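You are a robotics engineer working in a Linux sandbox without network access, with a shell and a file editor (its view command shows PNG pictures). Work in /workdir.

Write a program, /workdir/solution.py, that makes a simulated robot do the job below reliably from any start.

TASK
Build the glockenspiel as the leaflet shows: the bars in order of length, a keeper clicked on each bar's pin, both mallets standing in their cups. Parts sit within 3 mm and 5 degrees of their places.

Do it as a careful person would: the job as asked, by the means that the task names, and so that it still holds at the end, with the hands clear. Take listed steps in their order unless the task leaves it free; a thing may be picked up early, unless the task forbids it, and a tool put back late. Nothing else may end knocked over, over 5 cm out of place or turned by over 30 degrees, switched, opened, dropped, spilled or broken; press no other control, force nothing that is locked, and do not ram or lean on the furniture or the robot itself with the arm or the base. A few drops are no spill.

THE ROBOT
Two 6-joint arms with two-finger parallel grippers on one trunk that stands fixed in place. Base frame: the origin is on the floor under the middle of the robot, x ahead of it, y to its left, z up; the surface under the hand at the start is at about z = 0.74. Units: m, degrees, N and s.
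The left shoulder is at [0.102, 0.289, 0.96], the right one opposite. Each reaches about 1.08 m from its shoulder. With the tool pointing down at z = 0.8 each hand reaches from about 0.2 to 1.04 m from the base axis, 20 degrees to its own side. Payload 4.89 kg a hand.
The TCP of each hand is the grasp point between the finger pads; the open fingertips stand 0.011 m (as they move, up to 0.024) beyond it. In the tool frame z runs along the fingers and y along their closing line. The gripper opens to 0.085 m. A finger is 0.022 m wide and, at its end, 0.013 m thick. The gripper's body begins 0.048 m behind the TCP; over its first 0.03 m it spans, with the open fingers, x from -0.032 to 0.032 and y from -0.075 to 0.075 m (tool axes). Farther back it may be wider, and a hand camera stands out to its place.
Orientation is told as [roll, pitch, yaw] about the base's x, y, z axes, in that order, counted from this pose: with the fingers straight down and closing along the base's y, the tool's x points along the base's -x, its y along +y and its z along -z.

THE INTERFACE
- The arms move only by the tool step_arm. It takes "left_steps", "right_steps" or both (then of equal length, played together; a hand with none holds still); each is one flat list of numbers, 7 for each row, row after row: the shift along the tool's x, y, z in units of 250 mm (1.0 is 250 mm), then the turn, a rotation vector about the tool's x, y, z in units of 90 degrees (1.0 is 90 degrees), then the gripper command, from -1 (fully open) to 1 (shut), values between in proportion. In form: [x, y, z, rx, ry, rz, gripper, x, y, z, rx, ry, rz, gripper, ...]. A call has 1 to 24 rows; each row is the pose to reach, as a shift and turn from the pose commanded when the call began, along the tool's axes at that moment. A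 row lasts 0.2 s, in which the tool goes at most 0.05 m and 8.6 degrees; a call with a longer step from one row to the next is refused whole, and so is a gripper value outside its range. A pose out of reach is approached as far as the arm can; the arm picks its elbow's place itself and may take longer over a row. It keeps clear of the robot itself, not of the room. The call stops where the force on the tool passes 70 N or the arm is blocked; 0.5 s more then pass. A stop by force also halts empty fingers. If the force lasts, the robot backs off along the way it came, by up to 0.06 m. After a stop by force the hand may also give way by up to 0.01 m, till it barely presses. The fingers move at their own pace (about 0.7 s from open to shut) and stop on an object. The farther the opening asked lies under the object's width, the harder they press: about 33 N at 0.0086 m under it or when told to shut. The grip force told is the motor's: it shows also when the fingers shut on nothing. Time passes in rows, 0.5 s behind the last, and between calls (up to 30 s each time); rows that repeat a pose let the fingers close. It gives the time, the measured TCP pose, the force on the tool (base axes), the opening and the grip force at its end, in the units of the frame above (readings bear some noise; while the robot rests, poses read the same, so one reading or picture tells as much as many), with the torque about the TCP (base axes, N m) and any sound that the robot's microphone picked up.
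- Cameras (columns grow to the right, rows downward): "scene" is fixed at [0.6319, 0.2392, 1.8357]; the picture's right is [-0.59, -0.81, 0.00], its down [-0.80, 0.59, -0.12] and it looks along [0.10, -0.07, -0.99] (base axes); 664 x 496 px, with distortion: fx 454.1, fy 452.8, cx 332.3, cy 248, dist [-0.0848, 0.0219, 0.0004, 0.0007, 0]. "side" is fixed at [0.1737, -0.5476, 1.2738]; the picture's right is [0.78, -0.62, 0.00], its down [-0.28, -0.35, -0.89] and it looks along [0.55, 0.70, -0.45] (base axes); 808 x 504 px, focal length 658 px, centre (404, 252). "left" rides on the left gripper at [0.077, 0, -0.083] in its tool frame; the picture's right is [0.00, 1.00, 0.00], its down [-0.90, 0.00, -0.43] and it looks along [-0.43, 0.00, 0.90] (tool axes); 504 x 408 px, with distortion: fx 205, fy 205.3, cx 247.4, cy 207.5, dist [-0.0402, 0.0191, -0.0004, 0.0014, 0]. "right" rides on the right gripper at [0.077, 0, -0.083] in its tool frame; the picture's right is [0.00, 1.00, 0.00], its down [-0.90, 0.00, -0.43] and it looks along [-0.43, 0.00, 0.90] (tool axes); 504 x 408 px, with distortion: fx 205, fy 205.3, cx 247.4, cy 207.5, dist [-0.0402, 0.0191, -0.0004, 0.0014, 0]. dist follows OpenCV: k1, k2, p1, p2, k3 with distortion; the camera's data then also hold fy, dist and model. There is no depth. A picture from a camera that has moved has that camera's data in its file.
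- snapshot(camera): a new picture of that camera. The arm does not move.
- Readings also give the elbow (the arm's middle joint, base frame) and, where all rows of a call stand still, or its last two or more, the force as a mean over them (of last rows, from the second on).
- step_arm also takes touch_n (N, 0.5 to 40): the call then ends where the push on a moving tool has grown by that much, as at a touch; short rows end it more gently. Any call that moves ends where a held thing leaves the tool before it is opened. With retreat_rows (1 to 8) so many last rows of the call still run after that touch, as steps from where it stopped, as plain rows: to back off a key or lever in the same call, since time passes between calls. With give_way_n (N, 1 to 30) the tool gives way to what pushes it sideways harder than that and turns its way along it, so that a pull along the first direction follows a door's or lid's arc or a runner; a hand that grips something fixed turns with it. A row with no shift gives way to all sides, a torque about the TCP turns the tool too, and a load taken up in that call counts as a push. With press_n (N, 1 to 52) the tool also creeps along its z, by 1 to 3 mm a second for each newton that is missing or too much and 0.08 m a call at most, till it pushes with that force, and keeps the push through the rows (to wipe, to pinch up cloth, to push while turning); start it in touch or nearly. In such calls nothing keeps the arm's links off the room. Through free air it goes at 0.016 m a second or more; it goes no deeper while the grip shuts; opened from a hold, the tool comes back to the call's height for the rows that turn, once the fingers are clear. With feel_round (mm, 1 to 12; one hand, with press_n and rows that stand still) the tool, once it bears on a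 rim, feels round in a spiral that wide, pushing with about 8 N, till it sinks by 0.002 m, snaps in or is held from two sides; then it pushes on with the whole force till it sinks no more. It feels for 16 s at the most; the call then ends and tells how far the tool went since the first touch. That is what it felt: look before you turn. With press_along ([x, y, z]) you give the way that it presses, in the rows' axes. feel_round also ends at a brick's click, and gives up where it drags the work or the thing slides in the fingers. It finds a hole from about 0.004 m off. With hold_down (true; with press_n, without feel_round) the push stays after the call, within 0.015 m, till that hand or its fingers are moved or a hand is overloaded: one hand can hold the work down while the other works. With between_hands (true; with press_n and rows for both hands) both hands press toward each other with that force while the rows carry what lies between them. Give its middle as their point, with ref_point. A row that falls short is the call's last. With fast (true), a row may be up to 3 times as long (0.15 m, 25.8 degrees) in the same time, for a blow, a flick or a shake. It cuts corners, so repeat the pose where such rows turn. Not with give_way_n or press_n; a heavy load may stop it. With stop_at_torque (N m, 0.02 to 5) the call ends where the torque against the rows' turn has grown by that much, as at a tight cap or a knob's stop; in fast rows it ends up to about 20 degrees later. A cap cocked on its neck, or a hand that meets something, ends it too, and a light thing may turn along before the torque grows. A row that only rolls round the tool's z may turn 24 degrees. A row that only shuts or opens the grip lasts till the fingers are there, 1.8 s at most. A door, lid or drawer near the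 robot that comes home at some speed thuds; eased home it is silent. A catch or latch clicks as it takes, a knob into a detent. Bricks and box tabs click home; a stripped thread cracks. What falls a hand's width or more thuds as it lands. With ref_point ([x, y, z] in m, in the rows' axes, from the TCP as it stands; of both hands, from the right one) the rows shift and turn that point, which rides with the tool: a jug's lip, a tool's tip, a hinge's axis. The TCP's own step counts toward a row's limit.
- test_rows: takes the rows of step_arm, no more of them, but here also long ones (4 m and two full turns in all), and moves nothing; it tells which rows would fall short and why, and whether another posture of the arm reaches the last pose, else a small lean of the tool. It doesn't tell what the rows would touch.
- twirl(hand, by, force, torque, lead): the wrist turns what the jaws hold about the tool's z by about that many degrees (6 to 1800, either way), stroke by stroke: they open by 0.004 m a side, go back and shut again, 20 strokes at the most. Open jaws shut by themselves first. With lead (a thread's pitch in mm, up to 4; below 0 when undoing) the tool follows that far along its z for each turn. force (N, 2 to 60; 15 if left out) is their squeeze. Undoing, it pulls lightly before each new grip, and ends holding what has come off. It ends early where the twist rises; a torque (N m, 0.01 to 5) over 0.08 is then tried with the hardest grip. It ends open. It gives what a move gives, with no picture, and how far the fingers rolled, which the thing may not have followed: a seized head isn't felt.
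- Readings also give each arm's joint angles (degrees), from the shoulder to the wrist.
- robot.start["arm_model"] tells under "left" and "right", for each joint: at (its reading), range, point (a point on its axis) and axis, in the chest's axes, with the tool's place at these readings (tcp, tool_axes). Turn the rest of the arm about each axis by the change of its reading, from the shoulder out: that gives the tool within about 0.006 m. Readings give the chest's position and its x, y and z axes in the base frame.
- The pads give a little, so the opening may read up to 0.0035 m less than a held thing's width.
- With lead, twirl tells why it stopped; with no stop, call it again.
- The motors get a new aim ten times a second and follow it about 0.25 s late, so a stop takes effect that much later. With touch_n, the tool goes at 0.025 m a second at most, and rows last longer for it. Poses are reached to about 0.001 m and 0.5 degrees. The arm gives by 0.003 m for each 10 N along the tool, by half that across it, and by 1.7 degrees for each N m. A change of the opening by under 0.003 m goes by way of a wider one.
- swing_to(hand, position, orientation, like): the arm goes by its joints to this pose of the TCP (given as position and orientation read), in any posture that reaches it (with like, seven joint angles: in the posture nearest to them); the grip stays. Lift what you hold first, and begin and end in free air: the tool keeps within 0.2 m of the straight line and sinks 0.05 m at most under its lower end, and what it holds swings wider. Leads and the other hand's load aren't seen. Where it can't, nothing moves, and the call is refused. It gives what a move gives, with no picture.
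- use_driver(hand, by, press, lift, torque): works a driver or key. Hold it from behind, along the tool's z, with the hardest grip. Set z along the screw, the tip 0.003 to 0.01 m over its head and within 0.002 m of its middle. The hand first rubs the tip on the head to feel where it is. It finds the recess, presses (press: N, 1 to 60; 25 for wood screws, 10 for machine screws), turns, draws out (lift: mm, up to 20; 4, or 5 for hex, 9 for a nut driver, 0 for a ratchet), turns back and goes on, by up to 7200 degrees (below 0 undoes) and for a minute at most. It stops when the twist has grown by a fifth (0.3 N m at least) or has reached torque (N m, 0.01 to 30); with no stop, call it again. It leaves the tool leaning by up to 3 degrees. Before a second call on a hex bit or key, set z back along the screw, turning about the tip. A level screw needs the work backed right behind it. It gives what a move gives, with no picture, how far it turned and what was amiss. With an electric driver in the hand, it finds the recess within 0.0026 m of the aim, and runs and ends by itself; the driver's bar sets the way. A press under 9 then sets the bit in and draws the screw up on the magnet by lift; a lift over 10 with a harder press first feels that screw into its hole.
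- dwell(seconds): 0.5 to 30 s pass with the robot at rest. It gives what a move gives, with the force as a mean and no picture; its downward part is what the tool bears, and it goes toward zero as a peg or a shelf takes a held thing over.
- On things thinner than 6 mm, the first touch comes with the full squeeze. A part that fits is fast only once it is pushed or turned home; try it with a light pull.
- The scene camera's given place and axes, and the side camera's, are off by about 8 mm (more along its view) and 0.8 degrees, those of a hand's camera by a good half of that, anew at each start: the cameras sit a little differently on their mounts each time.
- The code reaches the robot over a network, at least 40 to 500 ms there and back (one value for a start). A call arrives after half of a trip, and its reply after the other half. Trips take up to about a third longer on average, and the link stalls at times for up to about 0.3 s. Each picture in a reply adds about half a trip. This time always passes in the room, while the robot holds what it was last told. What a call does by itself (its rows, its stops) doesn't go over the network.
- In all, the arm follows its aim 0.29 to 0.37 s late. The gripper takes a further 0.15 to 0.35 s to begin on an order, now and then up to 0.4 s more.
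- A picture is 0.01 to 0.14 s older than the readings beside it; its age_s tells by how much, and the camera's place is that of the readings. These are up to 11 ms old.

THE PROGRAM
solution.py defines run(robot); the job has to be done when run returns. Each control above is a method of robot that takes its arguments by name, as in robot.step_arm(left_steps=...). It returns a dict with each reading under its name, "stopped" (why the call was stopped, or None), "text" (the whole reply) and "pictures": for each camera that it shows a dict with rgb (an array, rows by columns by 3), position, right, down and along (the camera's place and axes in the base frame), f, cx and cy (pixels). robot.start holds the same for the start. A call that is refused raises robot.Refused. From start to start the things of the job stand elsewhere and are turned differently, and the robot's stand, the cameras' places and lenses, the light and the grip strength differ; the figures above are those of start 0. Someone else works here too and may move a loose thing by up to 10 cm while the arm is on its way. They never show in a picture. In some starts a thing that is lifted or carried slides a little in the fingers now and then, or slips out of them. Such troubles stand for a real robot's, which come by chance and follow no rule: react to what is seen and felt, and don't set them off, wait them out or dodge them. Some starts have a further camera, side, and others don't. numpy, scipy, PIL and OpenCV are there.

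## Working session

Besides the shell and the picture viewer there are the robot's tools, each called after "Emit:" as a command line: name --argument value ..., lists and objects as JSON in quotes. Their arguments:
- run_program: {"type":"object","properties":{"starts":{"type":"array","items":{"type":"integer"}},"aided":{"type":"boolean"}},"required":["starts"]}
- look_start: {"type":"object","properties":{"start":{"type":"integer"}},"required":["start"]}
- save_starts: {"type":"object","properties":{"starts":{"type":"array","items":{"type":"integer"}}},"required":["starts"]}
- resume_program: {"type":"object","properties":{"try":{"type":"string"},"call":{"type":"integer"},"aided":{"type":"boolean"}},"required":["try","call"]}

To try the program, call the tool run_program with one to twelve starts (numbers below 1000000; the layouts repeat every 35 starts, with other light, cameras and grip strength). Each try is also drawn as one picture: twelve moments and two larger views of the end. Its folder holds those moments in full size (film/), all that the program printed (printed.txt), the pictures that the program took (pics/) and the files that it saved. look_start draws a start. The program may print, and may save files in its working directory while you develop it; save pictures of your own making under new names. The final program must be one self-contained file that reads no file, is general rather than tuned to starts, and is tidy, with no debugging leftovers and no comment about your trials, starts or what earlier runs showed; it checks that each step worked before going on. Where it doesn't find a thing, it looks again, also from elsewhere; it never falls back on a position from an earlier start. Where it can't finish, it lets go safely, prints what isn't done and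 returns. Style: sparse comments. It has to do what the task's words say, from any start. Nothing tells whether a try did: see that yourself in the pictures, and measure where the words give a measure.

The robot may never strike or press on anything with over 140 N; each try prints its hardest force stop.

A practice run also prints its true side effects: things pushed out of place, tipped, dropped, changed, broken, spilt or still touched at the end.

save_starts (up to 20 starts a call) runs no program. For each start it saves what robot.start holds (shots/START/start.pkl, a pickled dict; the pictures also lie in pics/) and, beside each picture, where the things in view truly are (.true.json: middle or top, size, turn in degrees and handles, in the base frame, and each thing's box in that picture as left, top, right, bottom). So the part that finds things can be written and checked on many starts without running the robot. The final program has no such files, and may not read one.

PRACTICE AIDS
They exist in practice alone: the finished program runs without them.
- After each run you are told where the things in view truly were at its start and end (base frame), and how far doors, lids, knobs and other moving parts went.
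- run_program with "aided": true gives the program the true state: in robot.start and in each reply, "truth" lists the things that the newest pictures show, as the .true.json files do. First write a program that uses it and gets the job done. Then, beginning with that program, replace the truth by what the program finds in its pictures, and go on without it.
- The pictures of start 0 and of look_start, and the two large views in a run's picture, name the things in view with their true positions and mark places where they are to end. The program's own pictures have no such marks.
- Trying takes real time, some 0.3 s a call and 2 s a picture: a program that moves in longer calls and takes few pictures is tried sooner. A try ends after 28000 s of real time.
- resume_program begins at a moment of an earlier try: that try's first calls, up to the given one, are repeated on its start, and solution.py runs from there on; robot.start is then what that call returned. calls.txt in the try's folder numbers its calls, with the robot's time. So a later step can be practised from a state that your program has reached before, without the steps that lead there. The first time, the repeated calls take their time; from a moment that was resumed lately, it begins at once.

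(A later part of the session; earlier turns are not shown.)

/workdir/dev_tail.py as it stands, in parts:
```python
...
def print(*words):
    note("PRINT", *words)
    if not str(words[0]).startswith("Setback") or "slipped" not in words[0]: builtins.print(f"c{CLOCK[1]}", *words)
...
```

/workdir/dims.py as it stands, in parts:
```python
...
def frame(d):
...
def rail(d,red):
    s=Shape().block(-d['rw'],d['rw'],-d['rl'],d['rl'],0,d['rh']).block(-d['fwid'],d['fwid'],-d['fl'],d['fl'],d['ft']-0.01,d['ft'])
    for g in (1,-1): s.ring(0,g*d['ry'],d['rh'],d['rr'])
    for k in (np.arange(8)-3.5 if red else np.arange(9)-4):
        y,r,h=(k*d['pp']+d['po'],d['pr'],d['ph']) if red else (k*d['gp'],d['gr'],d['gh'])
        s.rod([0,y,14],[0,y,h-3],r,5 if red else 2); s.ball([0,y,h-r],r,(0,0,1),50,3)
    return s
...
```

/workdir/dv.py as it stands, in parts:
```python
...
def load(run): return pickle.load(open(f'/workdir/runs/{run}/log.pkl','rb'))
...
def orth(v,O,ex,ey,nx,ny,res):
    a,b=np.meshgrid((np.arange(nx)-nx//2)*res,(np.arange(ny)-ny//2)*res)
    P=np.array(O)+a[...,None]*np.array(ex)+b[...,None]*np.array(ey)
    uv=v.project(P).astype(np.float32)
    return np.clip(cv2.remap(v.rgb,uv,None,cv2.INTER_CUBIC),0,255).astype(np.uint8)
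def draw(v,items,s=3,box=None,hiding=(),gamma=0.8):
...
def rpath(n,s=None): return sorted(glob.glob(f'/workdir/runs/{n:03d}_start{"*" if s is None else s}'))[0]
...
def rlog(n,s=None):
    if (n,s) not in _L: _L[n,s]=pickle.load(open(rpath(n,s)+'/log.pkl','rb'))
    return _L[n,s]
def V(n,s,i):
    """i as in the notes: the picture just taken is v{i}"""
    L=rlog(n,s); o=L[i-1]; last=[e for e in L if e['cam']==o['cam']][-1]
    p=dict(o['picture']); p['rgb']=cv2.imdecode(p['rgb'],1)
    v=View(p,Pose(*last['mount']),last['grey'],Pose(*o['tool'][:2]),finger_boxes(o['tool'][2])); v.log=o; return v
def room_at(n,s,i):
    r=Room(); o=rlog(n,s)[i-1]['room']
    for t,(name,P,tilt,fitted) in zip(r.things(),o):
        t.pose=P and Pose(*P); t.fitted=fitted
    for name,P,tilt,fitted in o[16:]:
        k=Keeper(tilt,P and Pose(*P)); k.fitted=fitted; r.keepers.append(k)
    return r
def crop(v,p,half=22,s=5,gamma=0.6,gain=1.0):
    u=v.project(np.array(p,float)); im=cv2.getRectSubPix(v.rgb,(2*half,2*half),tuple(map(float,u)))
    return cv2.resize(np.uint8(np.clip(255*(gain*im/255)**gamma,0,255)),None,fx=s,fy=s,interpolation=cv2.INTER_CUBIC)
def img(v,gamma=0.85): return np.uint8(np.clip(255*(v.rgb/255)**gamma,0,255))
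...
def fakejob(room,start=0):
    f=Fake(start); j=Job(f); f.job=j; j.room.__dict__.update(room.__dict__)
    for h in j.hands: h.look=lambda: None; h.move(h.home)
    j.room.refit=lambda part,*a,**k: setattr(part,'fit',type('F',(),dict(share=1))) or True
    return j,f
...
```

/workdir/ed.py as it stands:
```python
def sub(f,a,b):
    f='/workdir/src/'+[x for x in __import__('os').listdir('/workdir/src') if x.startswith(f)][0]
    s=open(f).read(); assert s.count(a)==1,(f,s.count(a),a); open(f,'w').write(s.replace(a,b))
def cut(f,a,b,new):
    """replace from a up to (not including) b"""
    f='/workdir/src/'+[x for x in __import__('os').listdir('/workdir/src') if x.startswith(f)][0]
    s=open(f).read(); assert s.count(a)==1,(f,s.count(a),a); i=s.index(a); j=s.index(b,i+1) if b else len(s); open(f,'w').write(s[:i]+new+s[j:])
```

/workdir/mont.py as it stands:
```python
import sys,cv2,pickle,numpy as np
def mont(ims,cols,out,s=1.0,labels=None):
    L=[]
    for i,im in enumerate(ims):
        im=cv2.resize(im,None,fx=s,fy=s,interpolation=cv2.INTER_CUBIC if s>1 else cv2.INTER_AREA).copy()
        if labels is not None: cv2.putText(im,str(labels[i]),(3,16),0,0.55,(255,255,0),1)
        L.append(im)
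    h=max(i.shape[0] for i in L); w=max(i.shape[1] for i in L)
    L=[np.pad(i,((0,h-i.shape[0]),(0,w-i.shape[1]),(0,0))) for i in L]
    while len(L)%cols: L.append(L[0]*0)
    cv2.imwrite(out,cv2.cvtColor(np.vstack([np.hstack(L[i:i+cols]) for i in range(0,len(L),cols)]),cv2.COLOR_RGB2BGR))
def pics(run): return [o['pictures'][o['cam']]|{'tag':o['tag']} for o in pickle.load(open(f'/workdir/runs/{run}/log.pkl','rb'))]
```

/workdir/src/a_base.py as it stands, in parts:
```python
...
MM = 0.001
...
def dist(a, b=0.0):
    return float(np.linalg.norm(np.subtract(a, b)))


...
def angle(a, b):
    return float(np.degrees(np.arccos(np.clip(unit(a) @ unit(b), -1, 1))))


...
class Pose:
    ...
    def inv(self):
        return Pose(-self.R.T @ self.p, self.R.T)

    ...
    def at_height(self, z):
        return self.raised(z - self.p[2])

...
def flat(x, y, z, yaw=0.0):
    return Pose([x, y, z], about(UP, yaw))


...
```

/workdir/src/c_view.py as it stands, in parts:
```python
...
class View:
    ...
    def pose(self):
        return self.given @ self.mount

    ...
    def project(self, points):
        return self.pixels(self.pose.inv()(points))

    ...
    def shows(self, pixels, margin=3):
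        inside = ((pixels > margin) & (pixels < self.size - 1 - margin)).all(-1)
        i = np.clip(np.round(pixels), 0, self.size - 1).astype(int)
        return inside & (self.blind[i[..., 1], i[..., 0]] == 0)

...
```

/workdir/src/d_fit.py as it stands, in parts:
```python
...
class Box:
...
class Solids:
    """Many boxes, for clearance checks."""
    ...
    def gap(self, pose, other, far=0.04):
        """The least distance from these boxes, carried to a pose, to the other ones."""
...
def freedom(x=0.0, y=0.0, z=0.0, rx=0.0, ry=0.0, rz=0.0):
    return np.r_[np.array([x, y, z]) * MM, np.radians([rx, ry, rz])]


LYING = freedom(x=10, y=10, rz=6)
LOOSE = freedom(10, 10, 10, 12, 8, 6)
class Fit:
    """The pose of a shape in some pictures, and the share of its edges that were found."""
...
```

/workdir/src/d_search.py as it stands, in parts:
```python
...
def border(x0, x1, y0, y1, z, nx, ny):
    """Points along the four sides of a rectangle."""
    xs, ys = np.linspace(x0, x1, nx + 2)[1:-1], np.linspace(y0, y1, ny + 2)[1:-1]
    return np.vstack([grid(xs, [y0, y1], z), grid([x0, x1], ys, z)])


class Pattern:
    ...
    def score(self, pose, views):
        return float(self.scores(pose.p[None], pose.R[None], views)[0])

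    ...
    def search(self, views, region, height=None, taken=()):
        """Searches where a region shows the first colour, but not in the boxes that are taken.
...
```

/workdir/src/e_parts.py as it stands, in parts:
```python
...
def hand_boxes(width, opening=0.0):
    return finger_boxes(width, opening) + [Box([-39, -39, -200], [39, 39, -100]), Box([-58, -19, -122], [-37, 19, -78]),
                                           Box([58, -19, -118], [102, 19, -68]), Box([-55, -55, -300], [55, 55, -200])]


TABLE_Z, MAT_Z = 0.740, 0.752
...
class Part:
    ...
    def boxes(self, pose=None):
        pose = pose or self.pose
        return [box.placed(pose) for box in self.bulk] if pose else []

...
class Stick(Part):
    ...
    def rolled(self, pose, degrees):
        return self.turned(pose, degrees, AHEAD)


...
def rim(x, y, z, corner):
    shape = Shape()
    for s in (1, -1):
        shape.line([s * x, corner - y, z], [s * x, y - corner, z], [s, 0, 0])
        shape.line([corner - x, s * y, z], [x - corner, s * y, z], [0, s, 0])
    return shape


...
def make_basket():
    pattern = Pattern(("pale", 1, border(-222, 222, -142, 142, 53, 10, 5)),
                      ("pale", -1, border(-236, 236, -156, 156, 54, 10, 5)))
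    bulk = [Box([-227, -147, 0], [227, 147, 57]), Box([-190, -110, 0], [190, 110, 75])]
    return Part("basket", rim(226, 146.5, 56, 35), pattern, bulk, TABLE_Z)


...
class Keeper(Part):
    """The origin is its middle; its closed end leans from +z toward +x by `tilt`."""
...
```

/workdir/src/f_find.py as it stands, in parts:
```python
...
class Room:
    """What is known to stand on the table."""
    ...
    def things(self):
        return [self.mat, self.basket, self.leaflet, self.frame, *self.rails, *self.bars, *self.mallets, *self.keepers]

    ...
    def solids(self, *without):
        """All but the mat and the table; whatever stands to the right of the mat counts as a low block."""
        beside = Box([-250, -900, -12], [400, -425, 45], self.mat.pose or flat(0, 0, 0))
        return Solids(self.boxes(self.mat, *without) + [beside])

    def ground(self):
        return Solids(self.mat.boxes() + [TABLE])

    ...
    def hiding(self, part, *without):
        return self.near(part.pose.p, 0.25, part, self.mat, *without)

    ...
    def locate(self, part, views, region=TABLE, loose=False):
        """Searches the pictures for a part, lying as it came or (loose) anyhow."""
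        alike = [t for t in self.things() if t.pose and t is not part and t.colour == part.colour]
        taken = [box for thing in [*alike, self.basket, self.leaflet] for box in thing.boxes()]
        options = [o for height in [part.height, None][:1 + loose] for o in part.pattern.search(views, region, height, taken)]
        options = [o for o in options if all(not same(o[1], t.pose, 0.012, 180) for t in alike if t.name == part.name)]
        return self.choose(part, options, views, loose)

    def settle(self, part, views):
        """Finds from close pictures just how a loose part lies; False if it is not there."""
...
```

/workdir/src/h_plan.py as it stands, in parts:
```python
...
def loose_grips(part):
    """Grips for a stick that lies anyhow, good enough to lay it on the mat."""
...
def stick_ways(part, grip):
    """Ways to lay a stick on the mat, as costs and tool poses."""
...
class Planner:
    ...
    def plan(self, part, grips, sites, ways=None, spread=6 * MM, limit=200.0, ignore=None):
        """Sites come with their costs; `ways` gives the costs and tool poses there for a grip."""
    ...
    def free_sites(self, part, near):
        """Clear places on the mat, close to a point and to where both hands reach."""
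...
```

View /workdir/my/a.png

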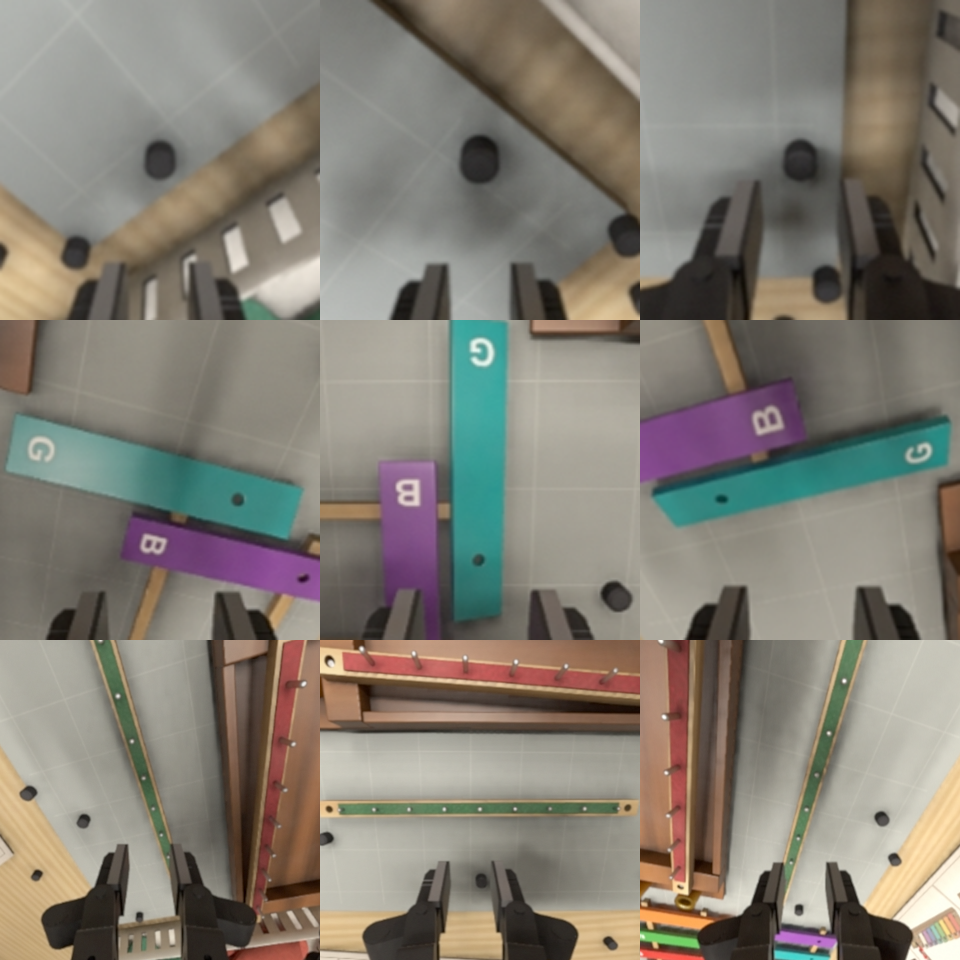

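```bash
cd /workdir && cat > t9.py <<'E'
from dv import *
r=room_at(22,5,69); print('basket',r.basket.pose, r.mat.pose.inv()@r.basket.pose)
ims=[]
for j in (67,69):
    v=V(22,5,j); im=draw(v,[(r.basket.shape,r.basket.pose)],1) if r.basket.pose else img(v); ims.append(im)
for s in (0,1,2,3,4,6,7,8,9): 
    r=room_at(22,s,30); print(s,r.mat.pose.inv()@r.basket.pose if r.basket.pose else None, r.mat.pose.inv()@r.leaflet.pose if r.leaflet.pose else None)
r=room_at(22,2,17); print(r.rails[1].pose, r.rails[0].pose); print(room_at(22,2,25).rails[1].pose)
print(room_at(22,7,17).rails[1].pose)
mont(ims,2,'my/a.png',1)
E
python3 t9.py
```

```text
basket <[786.2 597.8 740. ] [0.1 0.  0. ]> <[ 45.8 554.  -12. ] [0.1 0.  0. ]>
0 <[ 44.9 550.9 -12. ] [-0.  0.  0.]> <[224.4  59.6 -12. ] [-1.6  0.   0. ]>
1 <[ 45.3 553.4 -12. ] [0.1 0.  0. ]> <[269.7  94.6 -12. ] [-2.  0.  0.]>
2 <[ 44.8 554.3 -12. ] [0.1 0.  0. ]> <[243.5 -15.6 -12. ] [-3.9  0.   0. ]>
3 <[ 63. 545. -12.] [-2.3  0.   0. ]> <[233.   21.2 -12. ] [-9.7  0.   0. ]>
4 <[ 45.9 553.6 -12. ] [-0.  0.  0.]> <[251.8 -48.1 -12. ] [-1.9  0.   0. ]>
6 <[ 50.6 550.6 -12. ] [0. 0. 0.]> <[241.8 -39.5 -12. ] [-3.  0.  0.]>
7 <[ 53.8 554.9 -12. ] [0. 0. 0.]> <[249.5  -4.  -12. ] [6. 0. 0.]>
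8 <[ 58.5 550.9 -12. ] [-0.1  0.   0. ]> <[216.  -48.7 -12. ] [-0.3  0.   0. ]>
9 <[ 48.9 552.5 -12. ] [-0.2  0.   0. ]> <[276.1  76.  -12. ] [2.7 0.  0. ]>
<[834.7 217.1 752. ] [-90.1   0.    0. ]> <[781.8 224.2 752. ] [90.  0.  0.]>
<[834.7 217.1 752. ] [89.9  0.   0. ]>
<[883.5 273.4 752. ] [-89.9   0.    0. ]>
```

View /workdir/my/a.png

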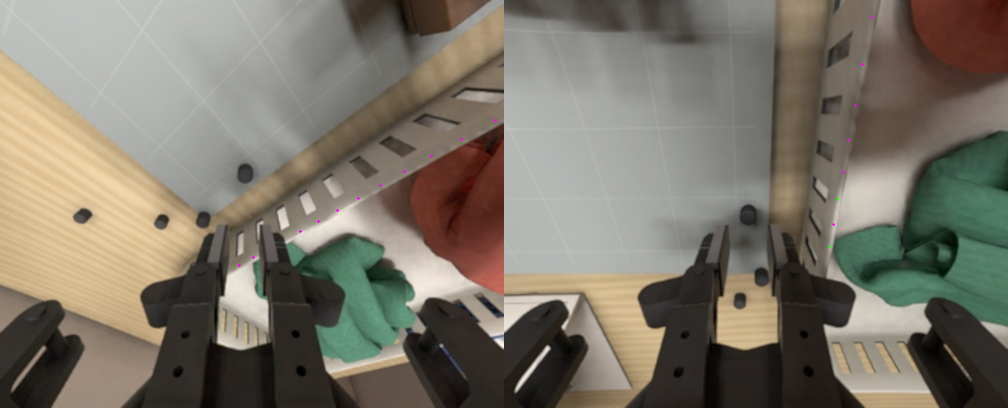

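```bash
cd /workdir && cat > t9.py <<'E'
from dv import *
ims=[]
for s,js in ((5,(9,10,11,12,67,68,69)),):
    r=room_at(22,s,69); M=r.mat.pose
    vs=[V(22,s,j) for j in js]
    for z in (0.790,0.796,0.802,0.808):
        strips=[]
        for v in vs:
            if not v.shows(v.project(M([0.08,0.405,z-MAT_Z]))): continue
            o=orth(v,M([0.08,0.405,z-MAT_Z]),M.R[:,1],M.R[:,0],200,60,0.25*MM); strips.append(o)
        im=np.vstack(strips); im[:,100]=(255,0,0); im[::4,60]=(0,0,255); im[::4,140]=(0,0,255); ims.append(im)
mont(ims,4,'my/a.png',1)
E
python3 t9.py; python3 - <<'E'
import json,glob
for s in (5,3,0):
    for f in sorted(glob.glob(f'/workdir/shots/{s}/pics/*scene*.true.json')):
        d=json.load(open(f)); d=d if isinstance(d,list) else list(d.values())[0]
        print(s,sorted({t['name'] if isinstance(t,dict) else t for t in d})[:30])
E
```

```text
Traceback (most recent call last):
  File "<stdin>", line 5, in <module>
TypeError: 'float' object is not iterable
```

View /workdir/my/a.png

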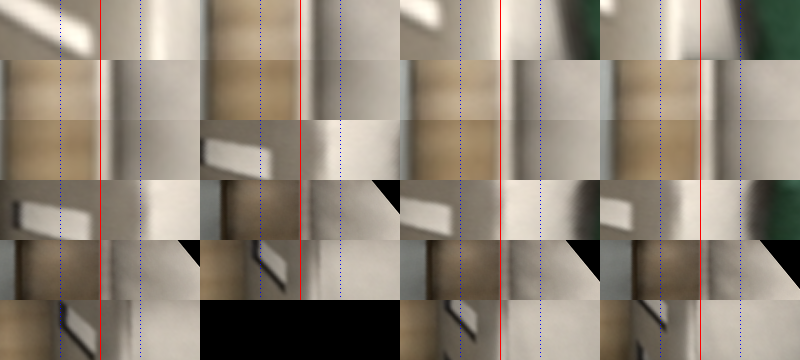

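```bash
cd /workdir && cat > t9.py <<'E'
from dv import *
ims=[]
for s in (0,3,8,6):
    r=room_at(22,s,30); M=r.mat.pose; L=rlog(22,s)
    P=M([0.08,0.405,0.05]); c=[]
    for j,o in enumerate(L):
        if o['cam']!='left': continue
        e=np.array(o['picture']['position']); d=P-e
        if dist(d)<0.3 and angle(d,o['picture']['along'])<42: c.append((np.degrees(np.arctan2(d[1],-d[2])),j+1))
    c.sort(); vs=[v for a,j in c for v in [V(22,s,j)] if v.shows(v.project(P))]
    vs=[vs[i] for i in np.linspace(0,len(vs)-1,4).astype(int)]
    for z in (0.790,0.796,0.802,0.808):
        im=np.vstack([orth(v,M([0.08,0.405,z-MAT_Z]),M.R[:,1],M.R[:,0],200,30,0.25*MM) for v in vs]); im[:,100]=(255,0,0); im[::4,60]=(0,0,255); im[::4,140]=(0,0,255); im[-2:]=0; ims.append(im)
mont(ims,4,'my/a.png',1)
E
python3 t9.py
```

```text
(no output)
```

View /workdir/my/a.png

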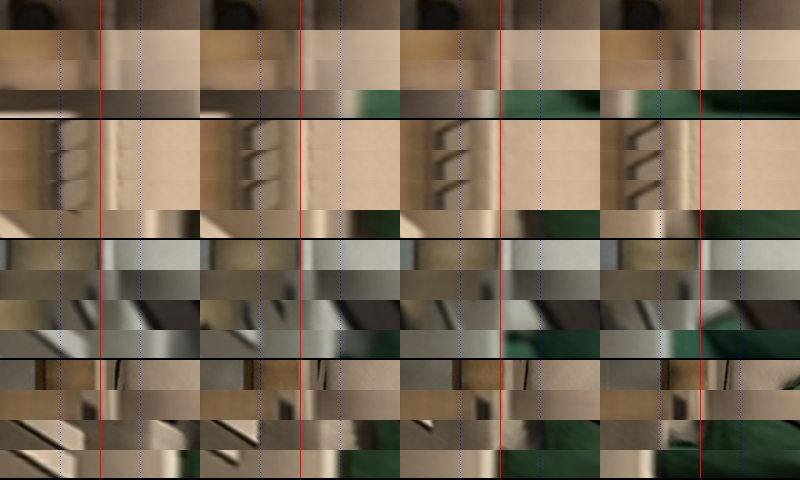

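```bash
cd /workdir && cat > t9.py <<'E'
from dv import *
import multiprocessing as mp
D={}
for s in (0,3,5,8,6,9,1):
    r=room_at(22,s,30); L=rlog(22,s)
    js=[j+1 for j,o in enumerate(L[:30]) if o['cam']=='left'][:4]
    D[s]=(r.mat.pose,[V(22,s,j) for j in js])
def job(a):
    out=[]
    for s,(M,vs) in D.items():
        f=Fit(rim(*a,35),(M@flat(0.05,0.403+a[1]*MM,0)).at_height(TABLE_Z),vs,freedom(6,3,rz=1),(6,3,2,1.5)); q=M.inv()@f.pose
        out.append((f.closeness,q.p[0]/MM,q.p[1]/MM-a[1],q.yaw))
    return np.mean([o[0] for o in out]),a,np.round(out,1)[:,1:].tolist()
with mp.Pool(2) as P: R=P.map(job,list(itertools.product((218,222,226),(141,144,147,150),(59,62,65))))
for r in sorted(R,reverse=True)[:5]: print(r)
E
python3 t9.py
```

```text
(np.float64(0.5919333103592656), (222, 144, 59), [[49.7, 404.6, 0.0], [53.1, 403.5, -0.3], [49.3, 407.9, 0.1], [50.2, 404.9, 0.1], [49.7, 405.1, -0.1], [52.9, 406.3, -0.2], [49.8, 408.0, 0.1]])
(np.float64(0.5698652648246288), (218, 141, 65), [[48.2, 403.3, -0.1], [54.9, 401.3, -0.2], [47.8, 404.5, 0.0], [47.5, 403.3, 0.0], [51.6, 403.6, -0.2], [51.1, 405.0, -0.2], [48.1, 405.9, 0.0]])
(np.float64(0.5581133935821865), (226, 144, 62), [[47.5, 404.0, 0.0], [47.8, 402.4, -0.3], [48.2, 404.8, 0.0], [51.7, 404.6, 0.1], [51.6, 404.3, -0.1], [51.3, 405.3, -0.1], [47.7, 405.6, 0.0]])
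(np.float64(0.5574160876019113), (222, 144, 62), [[51.0, 403.9, -0.0], [48.5, 402.4, -0.3], [50.6, 404.8, 0.0], [50.9, 404.6, 0.0], [50.2, 404.4, -0.1], [47.4, 405.4, -0.1], [51.0, 405.7, -0.0]])
(np.float64(0.5527811009709958), (226, 144, 59), [[46.0, 404.6, 0.1], [49.7, 403.5, -0.3], [47.0, 407.9, 0.1], [51.1, 405.0, 0.1], [51.1, 405.1, -0.0], [50.1, 406.2, -0.0], [46.4, 408.0, 0.1]])
```

```bash
cd /workdir && cat > e1.py <<'E'
from ed import *
sub('e','''border(-222, 222, -142, 142, 53, 10, 5)''','''border(-220, 220, -140, 140, 58, 10, 5)''')
sub('e','''border(-236, 236, -156, 156, 54, 10, 5)''','''border(-234, 234, -154, 154, 59, 10, 5)''')
sub('e','''Box([-227, -147, 0], [227, 147, 57])''','''Box([-227, -146, 0], [227, 146, 63])''')
sub('e','''rim(226, 146.5, 56, 35)''','''rim(223, 144, 61, 35)''')
E
python3 e1.py; cat > t9.py <<'E'
from dv import *
r=room_at(22,2,30); vs=[V(22,2,j) for j in (28,29,30)]; rail=r.rails[1]; rail.pose=None
reg=Box([-210]*3,[210]*3,Pose([0.79,0.2,0.755]))
taken=[b for t in (r.basket,r.leaflet,r.bars[3]) for b in t.boxes()]
for h in (rail.height,None):
    for sc,p in rail.pattern.search(vs,reg,h,taken)[:3]:
        f=Fit(rail.rough,p,vs,LOOSE,(3,2,1.5)); g=Fit(rail.shape,p,vs,LYING,(3,2,1.5))
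        print(h,round(sc,2),p,'rough',round(f.share,2),f.pose,round(rail.pattern.score(f.pose,vs),2),'full',round(g.share,2),g.pose)
p=rail.pattern.search(vs,reg,rail.height,taken)[0][1]
for x in range(-16,17,4):
    g=Fit(rail.shape,p@Pose([x*MM,0,0]),vs,LYING,(3,2,1.5)); f=Fit(rail.rough,g.pose,vs,LOOSE,(3,2,1.5))
    print(x,round(g.share,2),round(g.closeness,2),g.pose,round(f.share,2),round(f.closeness,2),f.pose,round(rail.pattern.score(g.pose,vs),2))
ims=[draw(v,[(rail.shape,g.pose)],1) for v in vs]
E
python3 t9.py
```

```text
0.752 0.96 <[795.3 204.  752. ] [90.  0.  0.]> rough 0.71 <[795.7 203.8 752.5] [90.4  0.4 -1.3]> 0.96 full 0.76 <[795.5 203.  752. ] [90.5  0.   0. ]>
0.752 0.96 <[795.1 203.6 752. ] [-89.7   0.    0. ]> rough 0.72 <[795.7 203.7 752.5] [-89.6  -0.3   1.3]> 0.96 full 0.76 <[795.5 202.9 752. ] [-89.5   0.    0. ]>
0.752 0.74 <[795.7 181.2 752. ] [90.3  0.   0. ]> rough 0.5 <[795.7 181.2 753. ] [90.5 -0.9 -0.3]> 0.73 full 0.48 <[795.6 181.  752. ] [90.5  0.   0. ]>
None 0.96 <[795.8 206.  747.5] [90.3  0.8 -0.9]> rough 0.57 <[796.5 206.  747.7] [90.6 -0.5 -2.5]> 0.95 full 0.62 <[796.1 207.9 747.5] [90.4  0.8 -0.9]>
None 0.93 <[781.9 215.1 783.2] [-91.5 -16.4 -47.6]> rough 0.44 <[784.  214.1 782.3] [-91.8 -16.  -42.3]> 0.87 full 0.39 <[783.2 214.9 783.2] [-92.2 -16.4 -47.6]>
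None 0.91 <[795.4 216.1 748.9] [-90.7  -7.9   0.2]> rough 0.47 <[793.  215.  750.2] [-90.1  -8.2 -10.8]> 0.9 full 0.45 <[795.5 215.6 748.9] [-90.7  -7.9   0.2]>
-16 0.52 0.34 <[795.6 189.3 752. ] [90.5  0.   0. ]> 0.51 0.39 <[795.9 189.3 752.2] [90.5 -0.3 -1.2]> 0.78
-12 0.51 0.35 <[795.6 190.5 752. ] [90.5  0.   0. ]> 0.52 0.39 <[795.9 190.5 752. ] [90.4  0.2 -1.7]> 0.79
-8 0.56 0.37 <[795.5 196.5 752. ] [90.5  0.   0. ]> 0.53 0.4 <[796.2 196.7 751.2] [90.4  0.2 -2.7]> 0.8
-4 0.59 0.39 <[795.5 199.8 752. ] [90.5  0.   0. ]> 0.68 0.54 <[795.7 200.3 752.3] [90.6 -1.4 -0.7]> 0.9
0 0.76 0.5 <[795.5 202.9 752. ] [90.5  0.   0. ]> 0.75 0.58 <[795.7 202.1 752.4] [90.5 -0.5 -1.1]> 0.95
4 0.53 0.36 <[795.4 207.4 752. ] [90.5  0.   0. ]> 0.57 0.45 <[796.5 206.  747.7] [90.6 -0.5 -2.4]> 0.86
8 0.54 0.36 <[795.4 209.9 752. ] [90.5  0.   0. ]> 0.49 0.39 <[795.7 210.2 751.3] [90.4  0.  -0.8]> 0.85
12 0.5 0.34 <[795.4 215.5 752. ] [90.5  0.   0. ]> 0.51 0.39 <[796.  216.4 751.7] [90.4  0.3 -2.9]> 0.78
16 0.47 0.3 <[795.3 221.  752. ] [90.5  0.   0. ]> 0.49 0.38 <[796.  221.  752.5] [90.6 -1.2 -3.6]> 0.74
```

```bash
cd /workdir && cat > t9.py <<'E'
from dv import *
r=room_at(22,2,30); vs=[V(22,2,j) for j in (28,29,30)]; rail=r.rails[1]; print(rail.pose)
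for k in range(4):
    rail.pose=None
    reg=Box([-210]*3,[210]*3,Pose([0.79,0.2,0.755]))
    r.locate(rail,vs,reg,True); print('loc',rail.pose,rail.value)
    for roll in (0,30,-30):
        f=Fit(rail.rough,rail.rolled(rail.pose,roll),vs,LOOSE,hiding=r.hiding(rail)); print('   ',roll,f.pose,round(f.share,2),round(f.closeness,2),round(rail.pattern.score(f.pose,vs),2))
    r.settle(rail,vs); print('set',rail.pose,rail.fit.share)
print([k.pose for k in r.keepers])
# survey
r=room_at(22,2,17); vs=[V(22,2,j) for j in (1,2,3,4,9,10,11,12)]; rail=r.rails[1]
for k in range(3):
    rail.pose=None; r.locate(rail,vs,r.mat.boxes()[0]); print(rail.pose,rail.value)
r=room_at(22,0,17); vs=[V(22,0,j) for j in (1,2,3,4,9,10,11,12)]; rail=r.rails[1]
for k in range(3):
    rail.pose=None; r.locate(rail,vs,r.mat.boxes()[0]); print(rail.pose,rail.value, rail.pattern.score(flat(.8334,.2746,.752,90),vs))
mont([img(v) for v in vs[4:]],2,'my/a.png',1)
E
python3 t9.py
```

```text
None
loc <[795.7 203.8 752.5] [90.4  0.4 -1.3]> 1.6719408810893794
    0 <[789.  203.  754.8] [90.5 -0.2 25.7]> 0.63 0.48 0.92
    30 <[788.1 203.5 755. ] [90.4  0.2 39.9]> 0.63 0.49 0.93
    -30 <[801.3 204.  757.1] [ 90.4   0.6 -40.3]> 0.62 0.48 0.59
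set <[788.1 203.5 755. ] [90.4  0.2 39.9]> 0.6250683602103868
loc <[795.7 203.7 752.5] [90.4  0.3 -1.5]> 1.685102771710312
    0 <[789.1 203.  754.7] [90.5 -0.1 25.6]> 0.62 0.48 0.93
    30 <[788.1 203.5 755. ] [90.4  0.3 39.9]> 0.63 0.49 0.93
    -30 <[801.3 203.8 757.4] [ 90.4   0.7 -40.4]> 0.63 0.49 0.59
set <[788.1 203.5 755. ] [90.4  0.3 39.9]> 0.6288508381797867
loc <[795.7 203.7 752.5] [90.4  0.3 -1.4]> 1.6837191638183904
    0 <[789.1 203.  754.7] [90.5 -0.1 25.6]> 0.63 0.48 0.93
    30 <[788.1 203.5 754.9] [90.4  0.3 39.8]> 0.63 0.49 0.93
    -30 <[801.3 203.8 757.2] [ 90.4   0.6 -40.3]> 0.63 0.48 0.59
set <[788.1 203.5 754.9] [90.4  0.3 39.8]> 0.6273809554984626
loc <[795.7 203.7 752.5] [-89.6  -0.4   1.4]> 1.6800195884329217
    0 <[789.1 203.  754.6] [-89.5   0.1 -25.6]> 0.63 0.48 0.93
    30 <[801.3 203.9 757.3] [-89.6  -0.7  40.4]> 0.62 0.48 0.59
    -30 <[788.1 203.4 755.1] [-89.5  -0.2 -39.9]> 0.63 0.5 0.93
set <[788.1 203.4 755.1] [-89.5  -0.2 -39.9]> 0.6289771058901884
[<[765.3  21.1 758. ] [0. 0. 0.]>, <[873.9 206.3 758. ] [0. 0. 0.]>, <[869.3 399.3 758. ] [0. 0. 0.]>, <[770.3 406.4 758. ] [0. 0. 0.]>, <[827.7  40.9 758. ] [0. 0. 0.]>, <[969.2 374.3 746. ] [0. 0. 0.]>, <[986.5 280.6 746. ] [0. 0. 0.]>, <[923.7 160.  746. ] [0. 0. 0.]>, <[913.8 159.1 758. ] [0. 0. 0.]>]
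<[834.9 224.2 752. ] [-90.   0.   0.]> 1.6063089661331955
<[834.9 224.2 752. ] [90.  0.  0.]> 1.6062535061856573
<[834.9 224.2 752. ] [90.  0.  0.]> 1.606327586046398
<[834.3 274.5 752. ] [-90.   0.   0.]> 1.3394616825194057 0.5692193284947659
<[834.3 274.5 752. ] [90.  0.  0.]> 1.3336176434287785 0.5692193284947659
<[834.3 274.5 752. ] [-90.   0.   0.]> 1.3478286714168477 0.5692193284947659
```

```bash
cd /workdir && cat >> dv.py <<'E'
def state_room(n,s,c):
    start,S=pickle.load(open(rpath(n,s)+'/states.pkl','rb')); st=S[max(k for k in S if k<=c)]; r=Room(); Q=lambda P: P and Pose(*P)
    r.keepers=[Keeper(t[2],None) for t in st['things'][16:]]
    for t,(_,P,tilt,fitted,astray) in zip(r.things(),st['things']): t.pose,t.fitted,t.astray=Q(P),fitted,astray
    r.racks=[Box(a,b,Q(P),1.0) for a,b,P in st['racks']]; return r
E
cat > t9.py <<'E'
from dv import *
r=state_room(22,4,166); j,f=fakejob(r,4); r=j.room; bar=r.bars[4]; print(bar.pose,[b.pose for b in r.bars[5:]],r.frame.pose,[k.pose for k in r.keepers if dist(k.pose.p,bar.pose.p)<0.15])
P=j.planner; th=r.solids(bar); G=list(loose_grips(bar)); sites=P.free_sites(bar,bar.pose.p); print(len(G),len(sites))
res=[]
for g in G:
    body=Solids(hand_boxes(g.width,g.opening)); T=bar.pose@g.tool
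    res.append((round(body.gap(T,th)/MM,1),round(body.gap(T,r.ground())/MM,1),round(g.cost,1),g.opening,str(T),len(list(stick_ways(bar,g)))))
for x in sorted(res,reverse=True)[:8]: print(x)
print(P.plan(bar,G,sites,stick_ways,0.012),P.plan(bar,G,sites,stick_ways,0.012,ignore=r.bars[6]))
E
python3 t9.py
```

```text
<[784.9 -31.8 762.4] [ -0.3  -0.1 -22.1]> [<[ 837.8 -235.6  767. ] [-0.1  0.   0. ]>, <[838.1 -64.8 767. ] [-0.  0.  0.]>, <[ 837.9 -178.7  767. ] [-0.  0.  0.]>] <[655.2 190.9 752.6] [-0.1  0.   0. ]> [<[848.  -14.3 758. ] [0. 0. 0.]>, <[925.3 -26.3 746. ] [0. 0. 0.]>]
240 32
(14.4, -0.1, 29.7, np.float64(0.031192601757162427), '<[740.5 -33.4 779.2] [178.7  30.1  -2.2]>', 1)
(13.7, -4.7, 19.0, np.float64(0.031), '<[751.9 -24.3 780.3] [179.7   0.1  22.1]>', 1)
(13.7, -4.7, 19.0, np.float64(0.031), '<[751.9 -24.3 780.3] [ -0.3  -0.1 -22.1]>', 1)
(13.7, -5.7, 14.0, np.float64(0.036000000000000004), '<[751.9 -24.3 780.3] [179.7   0.1  22.1]>', 1)
(13.7, -5.7, 14.0, np.float64(0.036000000000000004), '<[751.9 -24.3 780.3] [ -0.3  -0.1 -22.1]>', 1)
(13.6, -0.1, 20.2, np.float64(0.031192601757162427), '<[751.8 -33.4 777. ] [179.7   0.1  -1.9]>', 1)
(13.6, -0.1, 20.2, np.float64(0.031192601757162427), '<[751.8 -33.4 777. ] [-0.3 -0.1  1.9]>', 1)
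(13.6, -0.2, 15.2, np.float64(0.03619260175716242), '<[751.8 -33.4 777. ] [179.7   0.1  -1.9]>', 1)
None None
```

```bash
cd /workdir && sed -n '/^c20[5-9]/,/^c23[0-9]/p' runs/022_start3/notes.txt | cut -c1-200 | head -12; sed -n '/^c311/,/^c36[0-9]/p' runs/022_start4/notes.txt | cut -c1-200 | head -16;  sed -n '/^c218/,/^c25[0-9]/p' runs/022_start1/notes.txt | cut -c1-200 | head -12; cat > t9.py <<'E'
from dv import *
import re
ims=[]
for s,js in ((3,(56,59)),(4,(101,104,107,110)),(1,(60,63))):
  for i in js:
    l=[l for l in open(rpath(22,s)+'/notes.txt') if f' v{i} keeper' in l][0]; p=np.array(re.search(r'<\[(.*?)\]',l)[1].split(),float)
    for j in (i-1,i): ims.append(crop(V(22,s,j),np.array(p)*MM,24,5,0.55))
mont(ims,4,'my/a.png',1)
E
python3 t9.py
```

```text
c205 t368 v54 state click_keeper [1]
c209 t376 v56 keeper True <[852.7 122.7 758. ] [0. 0. 0.]> [[0.7 0 0] [0.49 180 0] [0.47 90 -44] [0.46 90 -135]] 0.9123
c209 t376 v56 plan keeper left 0.8333 <[852.7 122.7 778.8] [-60.   0.   0.]v> <[688.6 423.4 831.4] [90.  0.  0.]v>
c211 t380 v57 pre keeper 0.9143 <[ 0.  -0.1  0. ] [0. 0. 0.]>
c216 t387 v57 PRINT Setback: the fingers missed the keeper.
c216 t387 v57 state click_keeper [1]
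c220 t394 v59 keeper False <[852.7 122.6 758. ] [0. 0. 0.]> [[0 0 0] [0 90 0] [0 90 45] [0 90 90]] 0
c224 t403 v61 keeper True <[786.8 127.5 758. ] [0. 0. 0.]> [[0.76 0 0] [0.57 180 0] [0.46 90 -42] [0.44 90 49]] 0.9552
c224 t403 v61 plan keeper left 1 <[786.8 127.5 778.8] [75.  0.  0.]v> <[688.6 423.4 831.4] [90.  0.  0.]v>
c226 t410 v62 pre keeper 0.9143 <[0.4 0.4 0. ] [0. 0. 0.]>
c229 t414 v62 took 0.0129 <[-0.5 -0.   0.9] [0.  0.1 0. ]>
c232 t421 v63 frame 0.7986 418 [ 0.22 -0.12  0.06]
c311 t584 v101 keeper True <[928.3 171.  746.5] [-179.3    0.     0. ]> [[0.57 90 -179] [0.55 90 1] [0.39 90 -90] [0.33 45 -22]] 0.6866
c311 t584 v101 stage left 23.2 <[928.3 171.  766.8] [0.7 0.  0. ]v> <[848.2 132.9 775.1] [90. 61.  0.]v>
c313 t590 v102 pre keeper 0.7714 <[-0. -0.  0.] [-0.  0.  0.]>
c316 t594 v102 took 0.0128 <[-0.8  0.  -0.1] [ 0.  -0.2  0. ]>
c320 t603 v102 set down [-0.12 -0.03  0.65] [ 0.1 -0.4  0. ]
c326 t617 v104 keeper True <[848.2 119.6 758. ] [0. 0. 0.]> [[0.7 180 0] [0.49 0 0] [0.44 90 -45] [0.43 90 43]] 0.9552
c326 t617 v104 stage left 42.95 <[844.2 119.6 778.8] [0. 0. 0.]v> <[812.2 131.4 775.1] [90. 61.  0.]v>
c328 t644 v105 pre keeper 0.9143 <[ 0.3 -0.2  0. ] [0. 0. 0.]>
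c331 t648 v105 took 0.0129 <[-0.2  0.   0.4] [0.  0.2 0. ]>
c335 t658 v105 set down [ 0.08 -0.74  0.35] [0.1 0.6 0.1]
c341 t670 v107 keeper True <[809.7 119.4 758.5] [-90.4   0.    0. ]> [[0.72 90 -90] [0.56 90 90] [0.45 0 0] [0.39 90 -2]] 0.9403
c341 t670 v107 stage left 17.61 <[809.7 111.5 780.3] [ 89.6 -10.    0. ]v> <[848.2 133.2 775.1] [90. 61. -0.]v>
c343 t684 v108 pre keeper 0.9143 <[-0.5 -0.1  0. ] [0. 0. 0.]>
c346 t688 v108 took 0.0129 <[-0.3 -0.   0.2] [0. 0. 0.]>
c349 t694 v108 set down [-0.52 -0.45  0.15] [ 0.4 -0.7 -0.3]
c356 t709 v110 keeper True <[847.7 117.2 758. ] [0. 0. 0.]> [[0.7 0 0] [0.49 180 0] [0.45 90 2] [0.42 90 -86]] 0.9508
c218 t432 v60 keeper True <[927.8  61.6 746.5] [-1.6  0.   0. ]> [[0.79 90 -2] [0.73 90 178] [0.44 90 163] [0.42 45 35]] 0.9444
c218 t432 v60 stage left 39.31 <[928.   61.6 768.3] [ -1.6 -10.    0. ]v> <[798.3 113.5 781.1] [-0.  0.  0.]v>
c220 t439 v61 pre keeper 0.7143 <[ 0.3 -0.1  0. ] [0. 0. 0.]>
c223 t443 v61 took 0.0128 <[-0.2  0.   0.1] [ 0. -0.  0.]>
c226 t449 v61 set down [-0.35  0.06 -0.12] [-0.8 -0.4  0.4]
c232 t461 v63 keeper True <[792.5 113.4 758.5] [0.7 0.  0. ]> [[0.77 90 1] [0.62 90 -180] [0.36 0 0] [0.34 45 -26]] 0.9552
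c232 t461 v63 stage left 18.75 <[800.4 113.5 780.3] [-179.3  -10.     0. ]v> <[848.3 131.6 775.1] [90. 61. -0.]v>
c234 t478 v64 pre keeper 0.9143 <[-0.7 -0.1  0. ] [0. 0. 0.]>
c237 t483 v64 took 0.0129 <[-0.2  0.   0.2] [0.  0.2 0. ]>
c242 t499 v64 set down [ 0.64 -0.27 -0.13] [-0.3  0.7 -0.2]
c248 t511 v66 keeper True <[849.  115.5 758. ] [0. 0. 0.]> [[0.69 0 0] [0.48 180 0] [0.43 90 -4] [0.43 90 88]] 0.9552
c248 t511 v66 plan keeper left 0.1667 <[849.  115.5 778.8] [0. 0. 0.]v> <[698.6 238.3 831.6] [90.  0.  0.]v>
```

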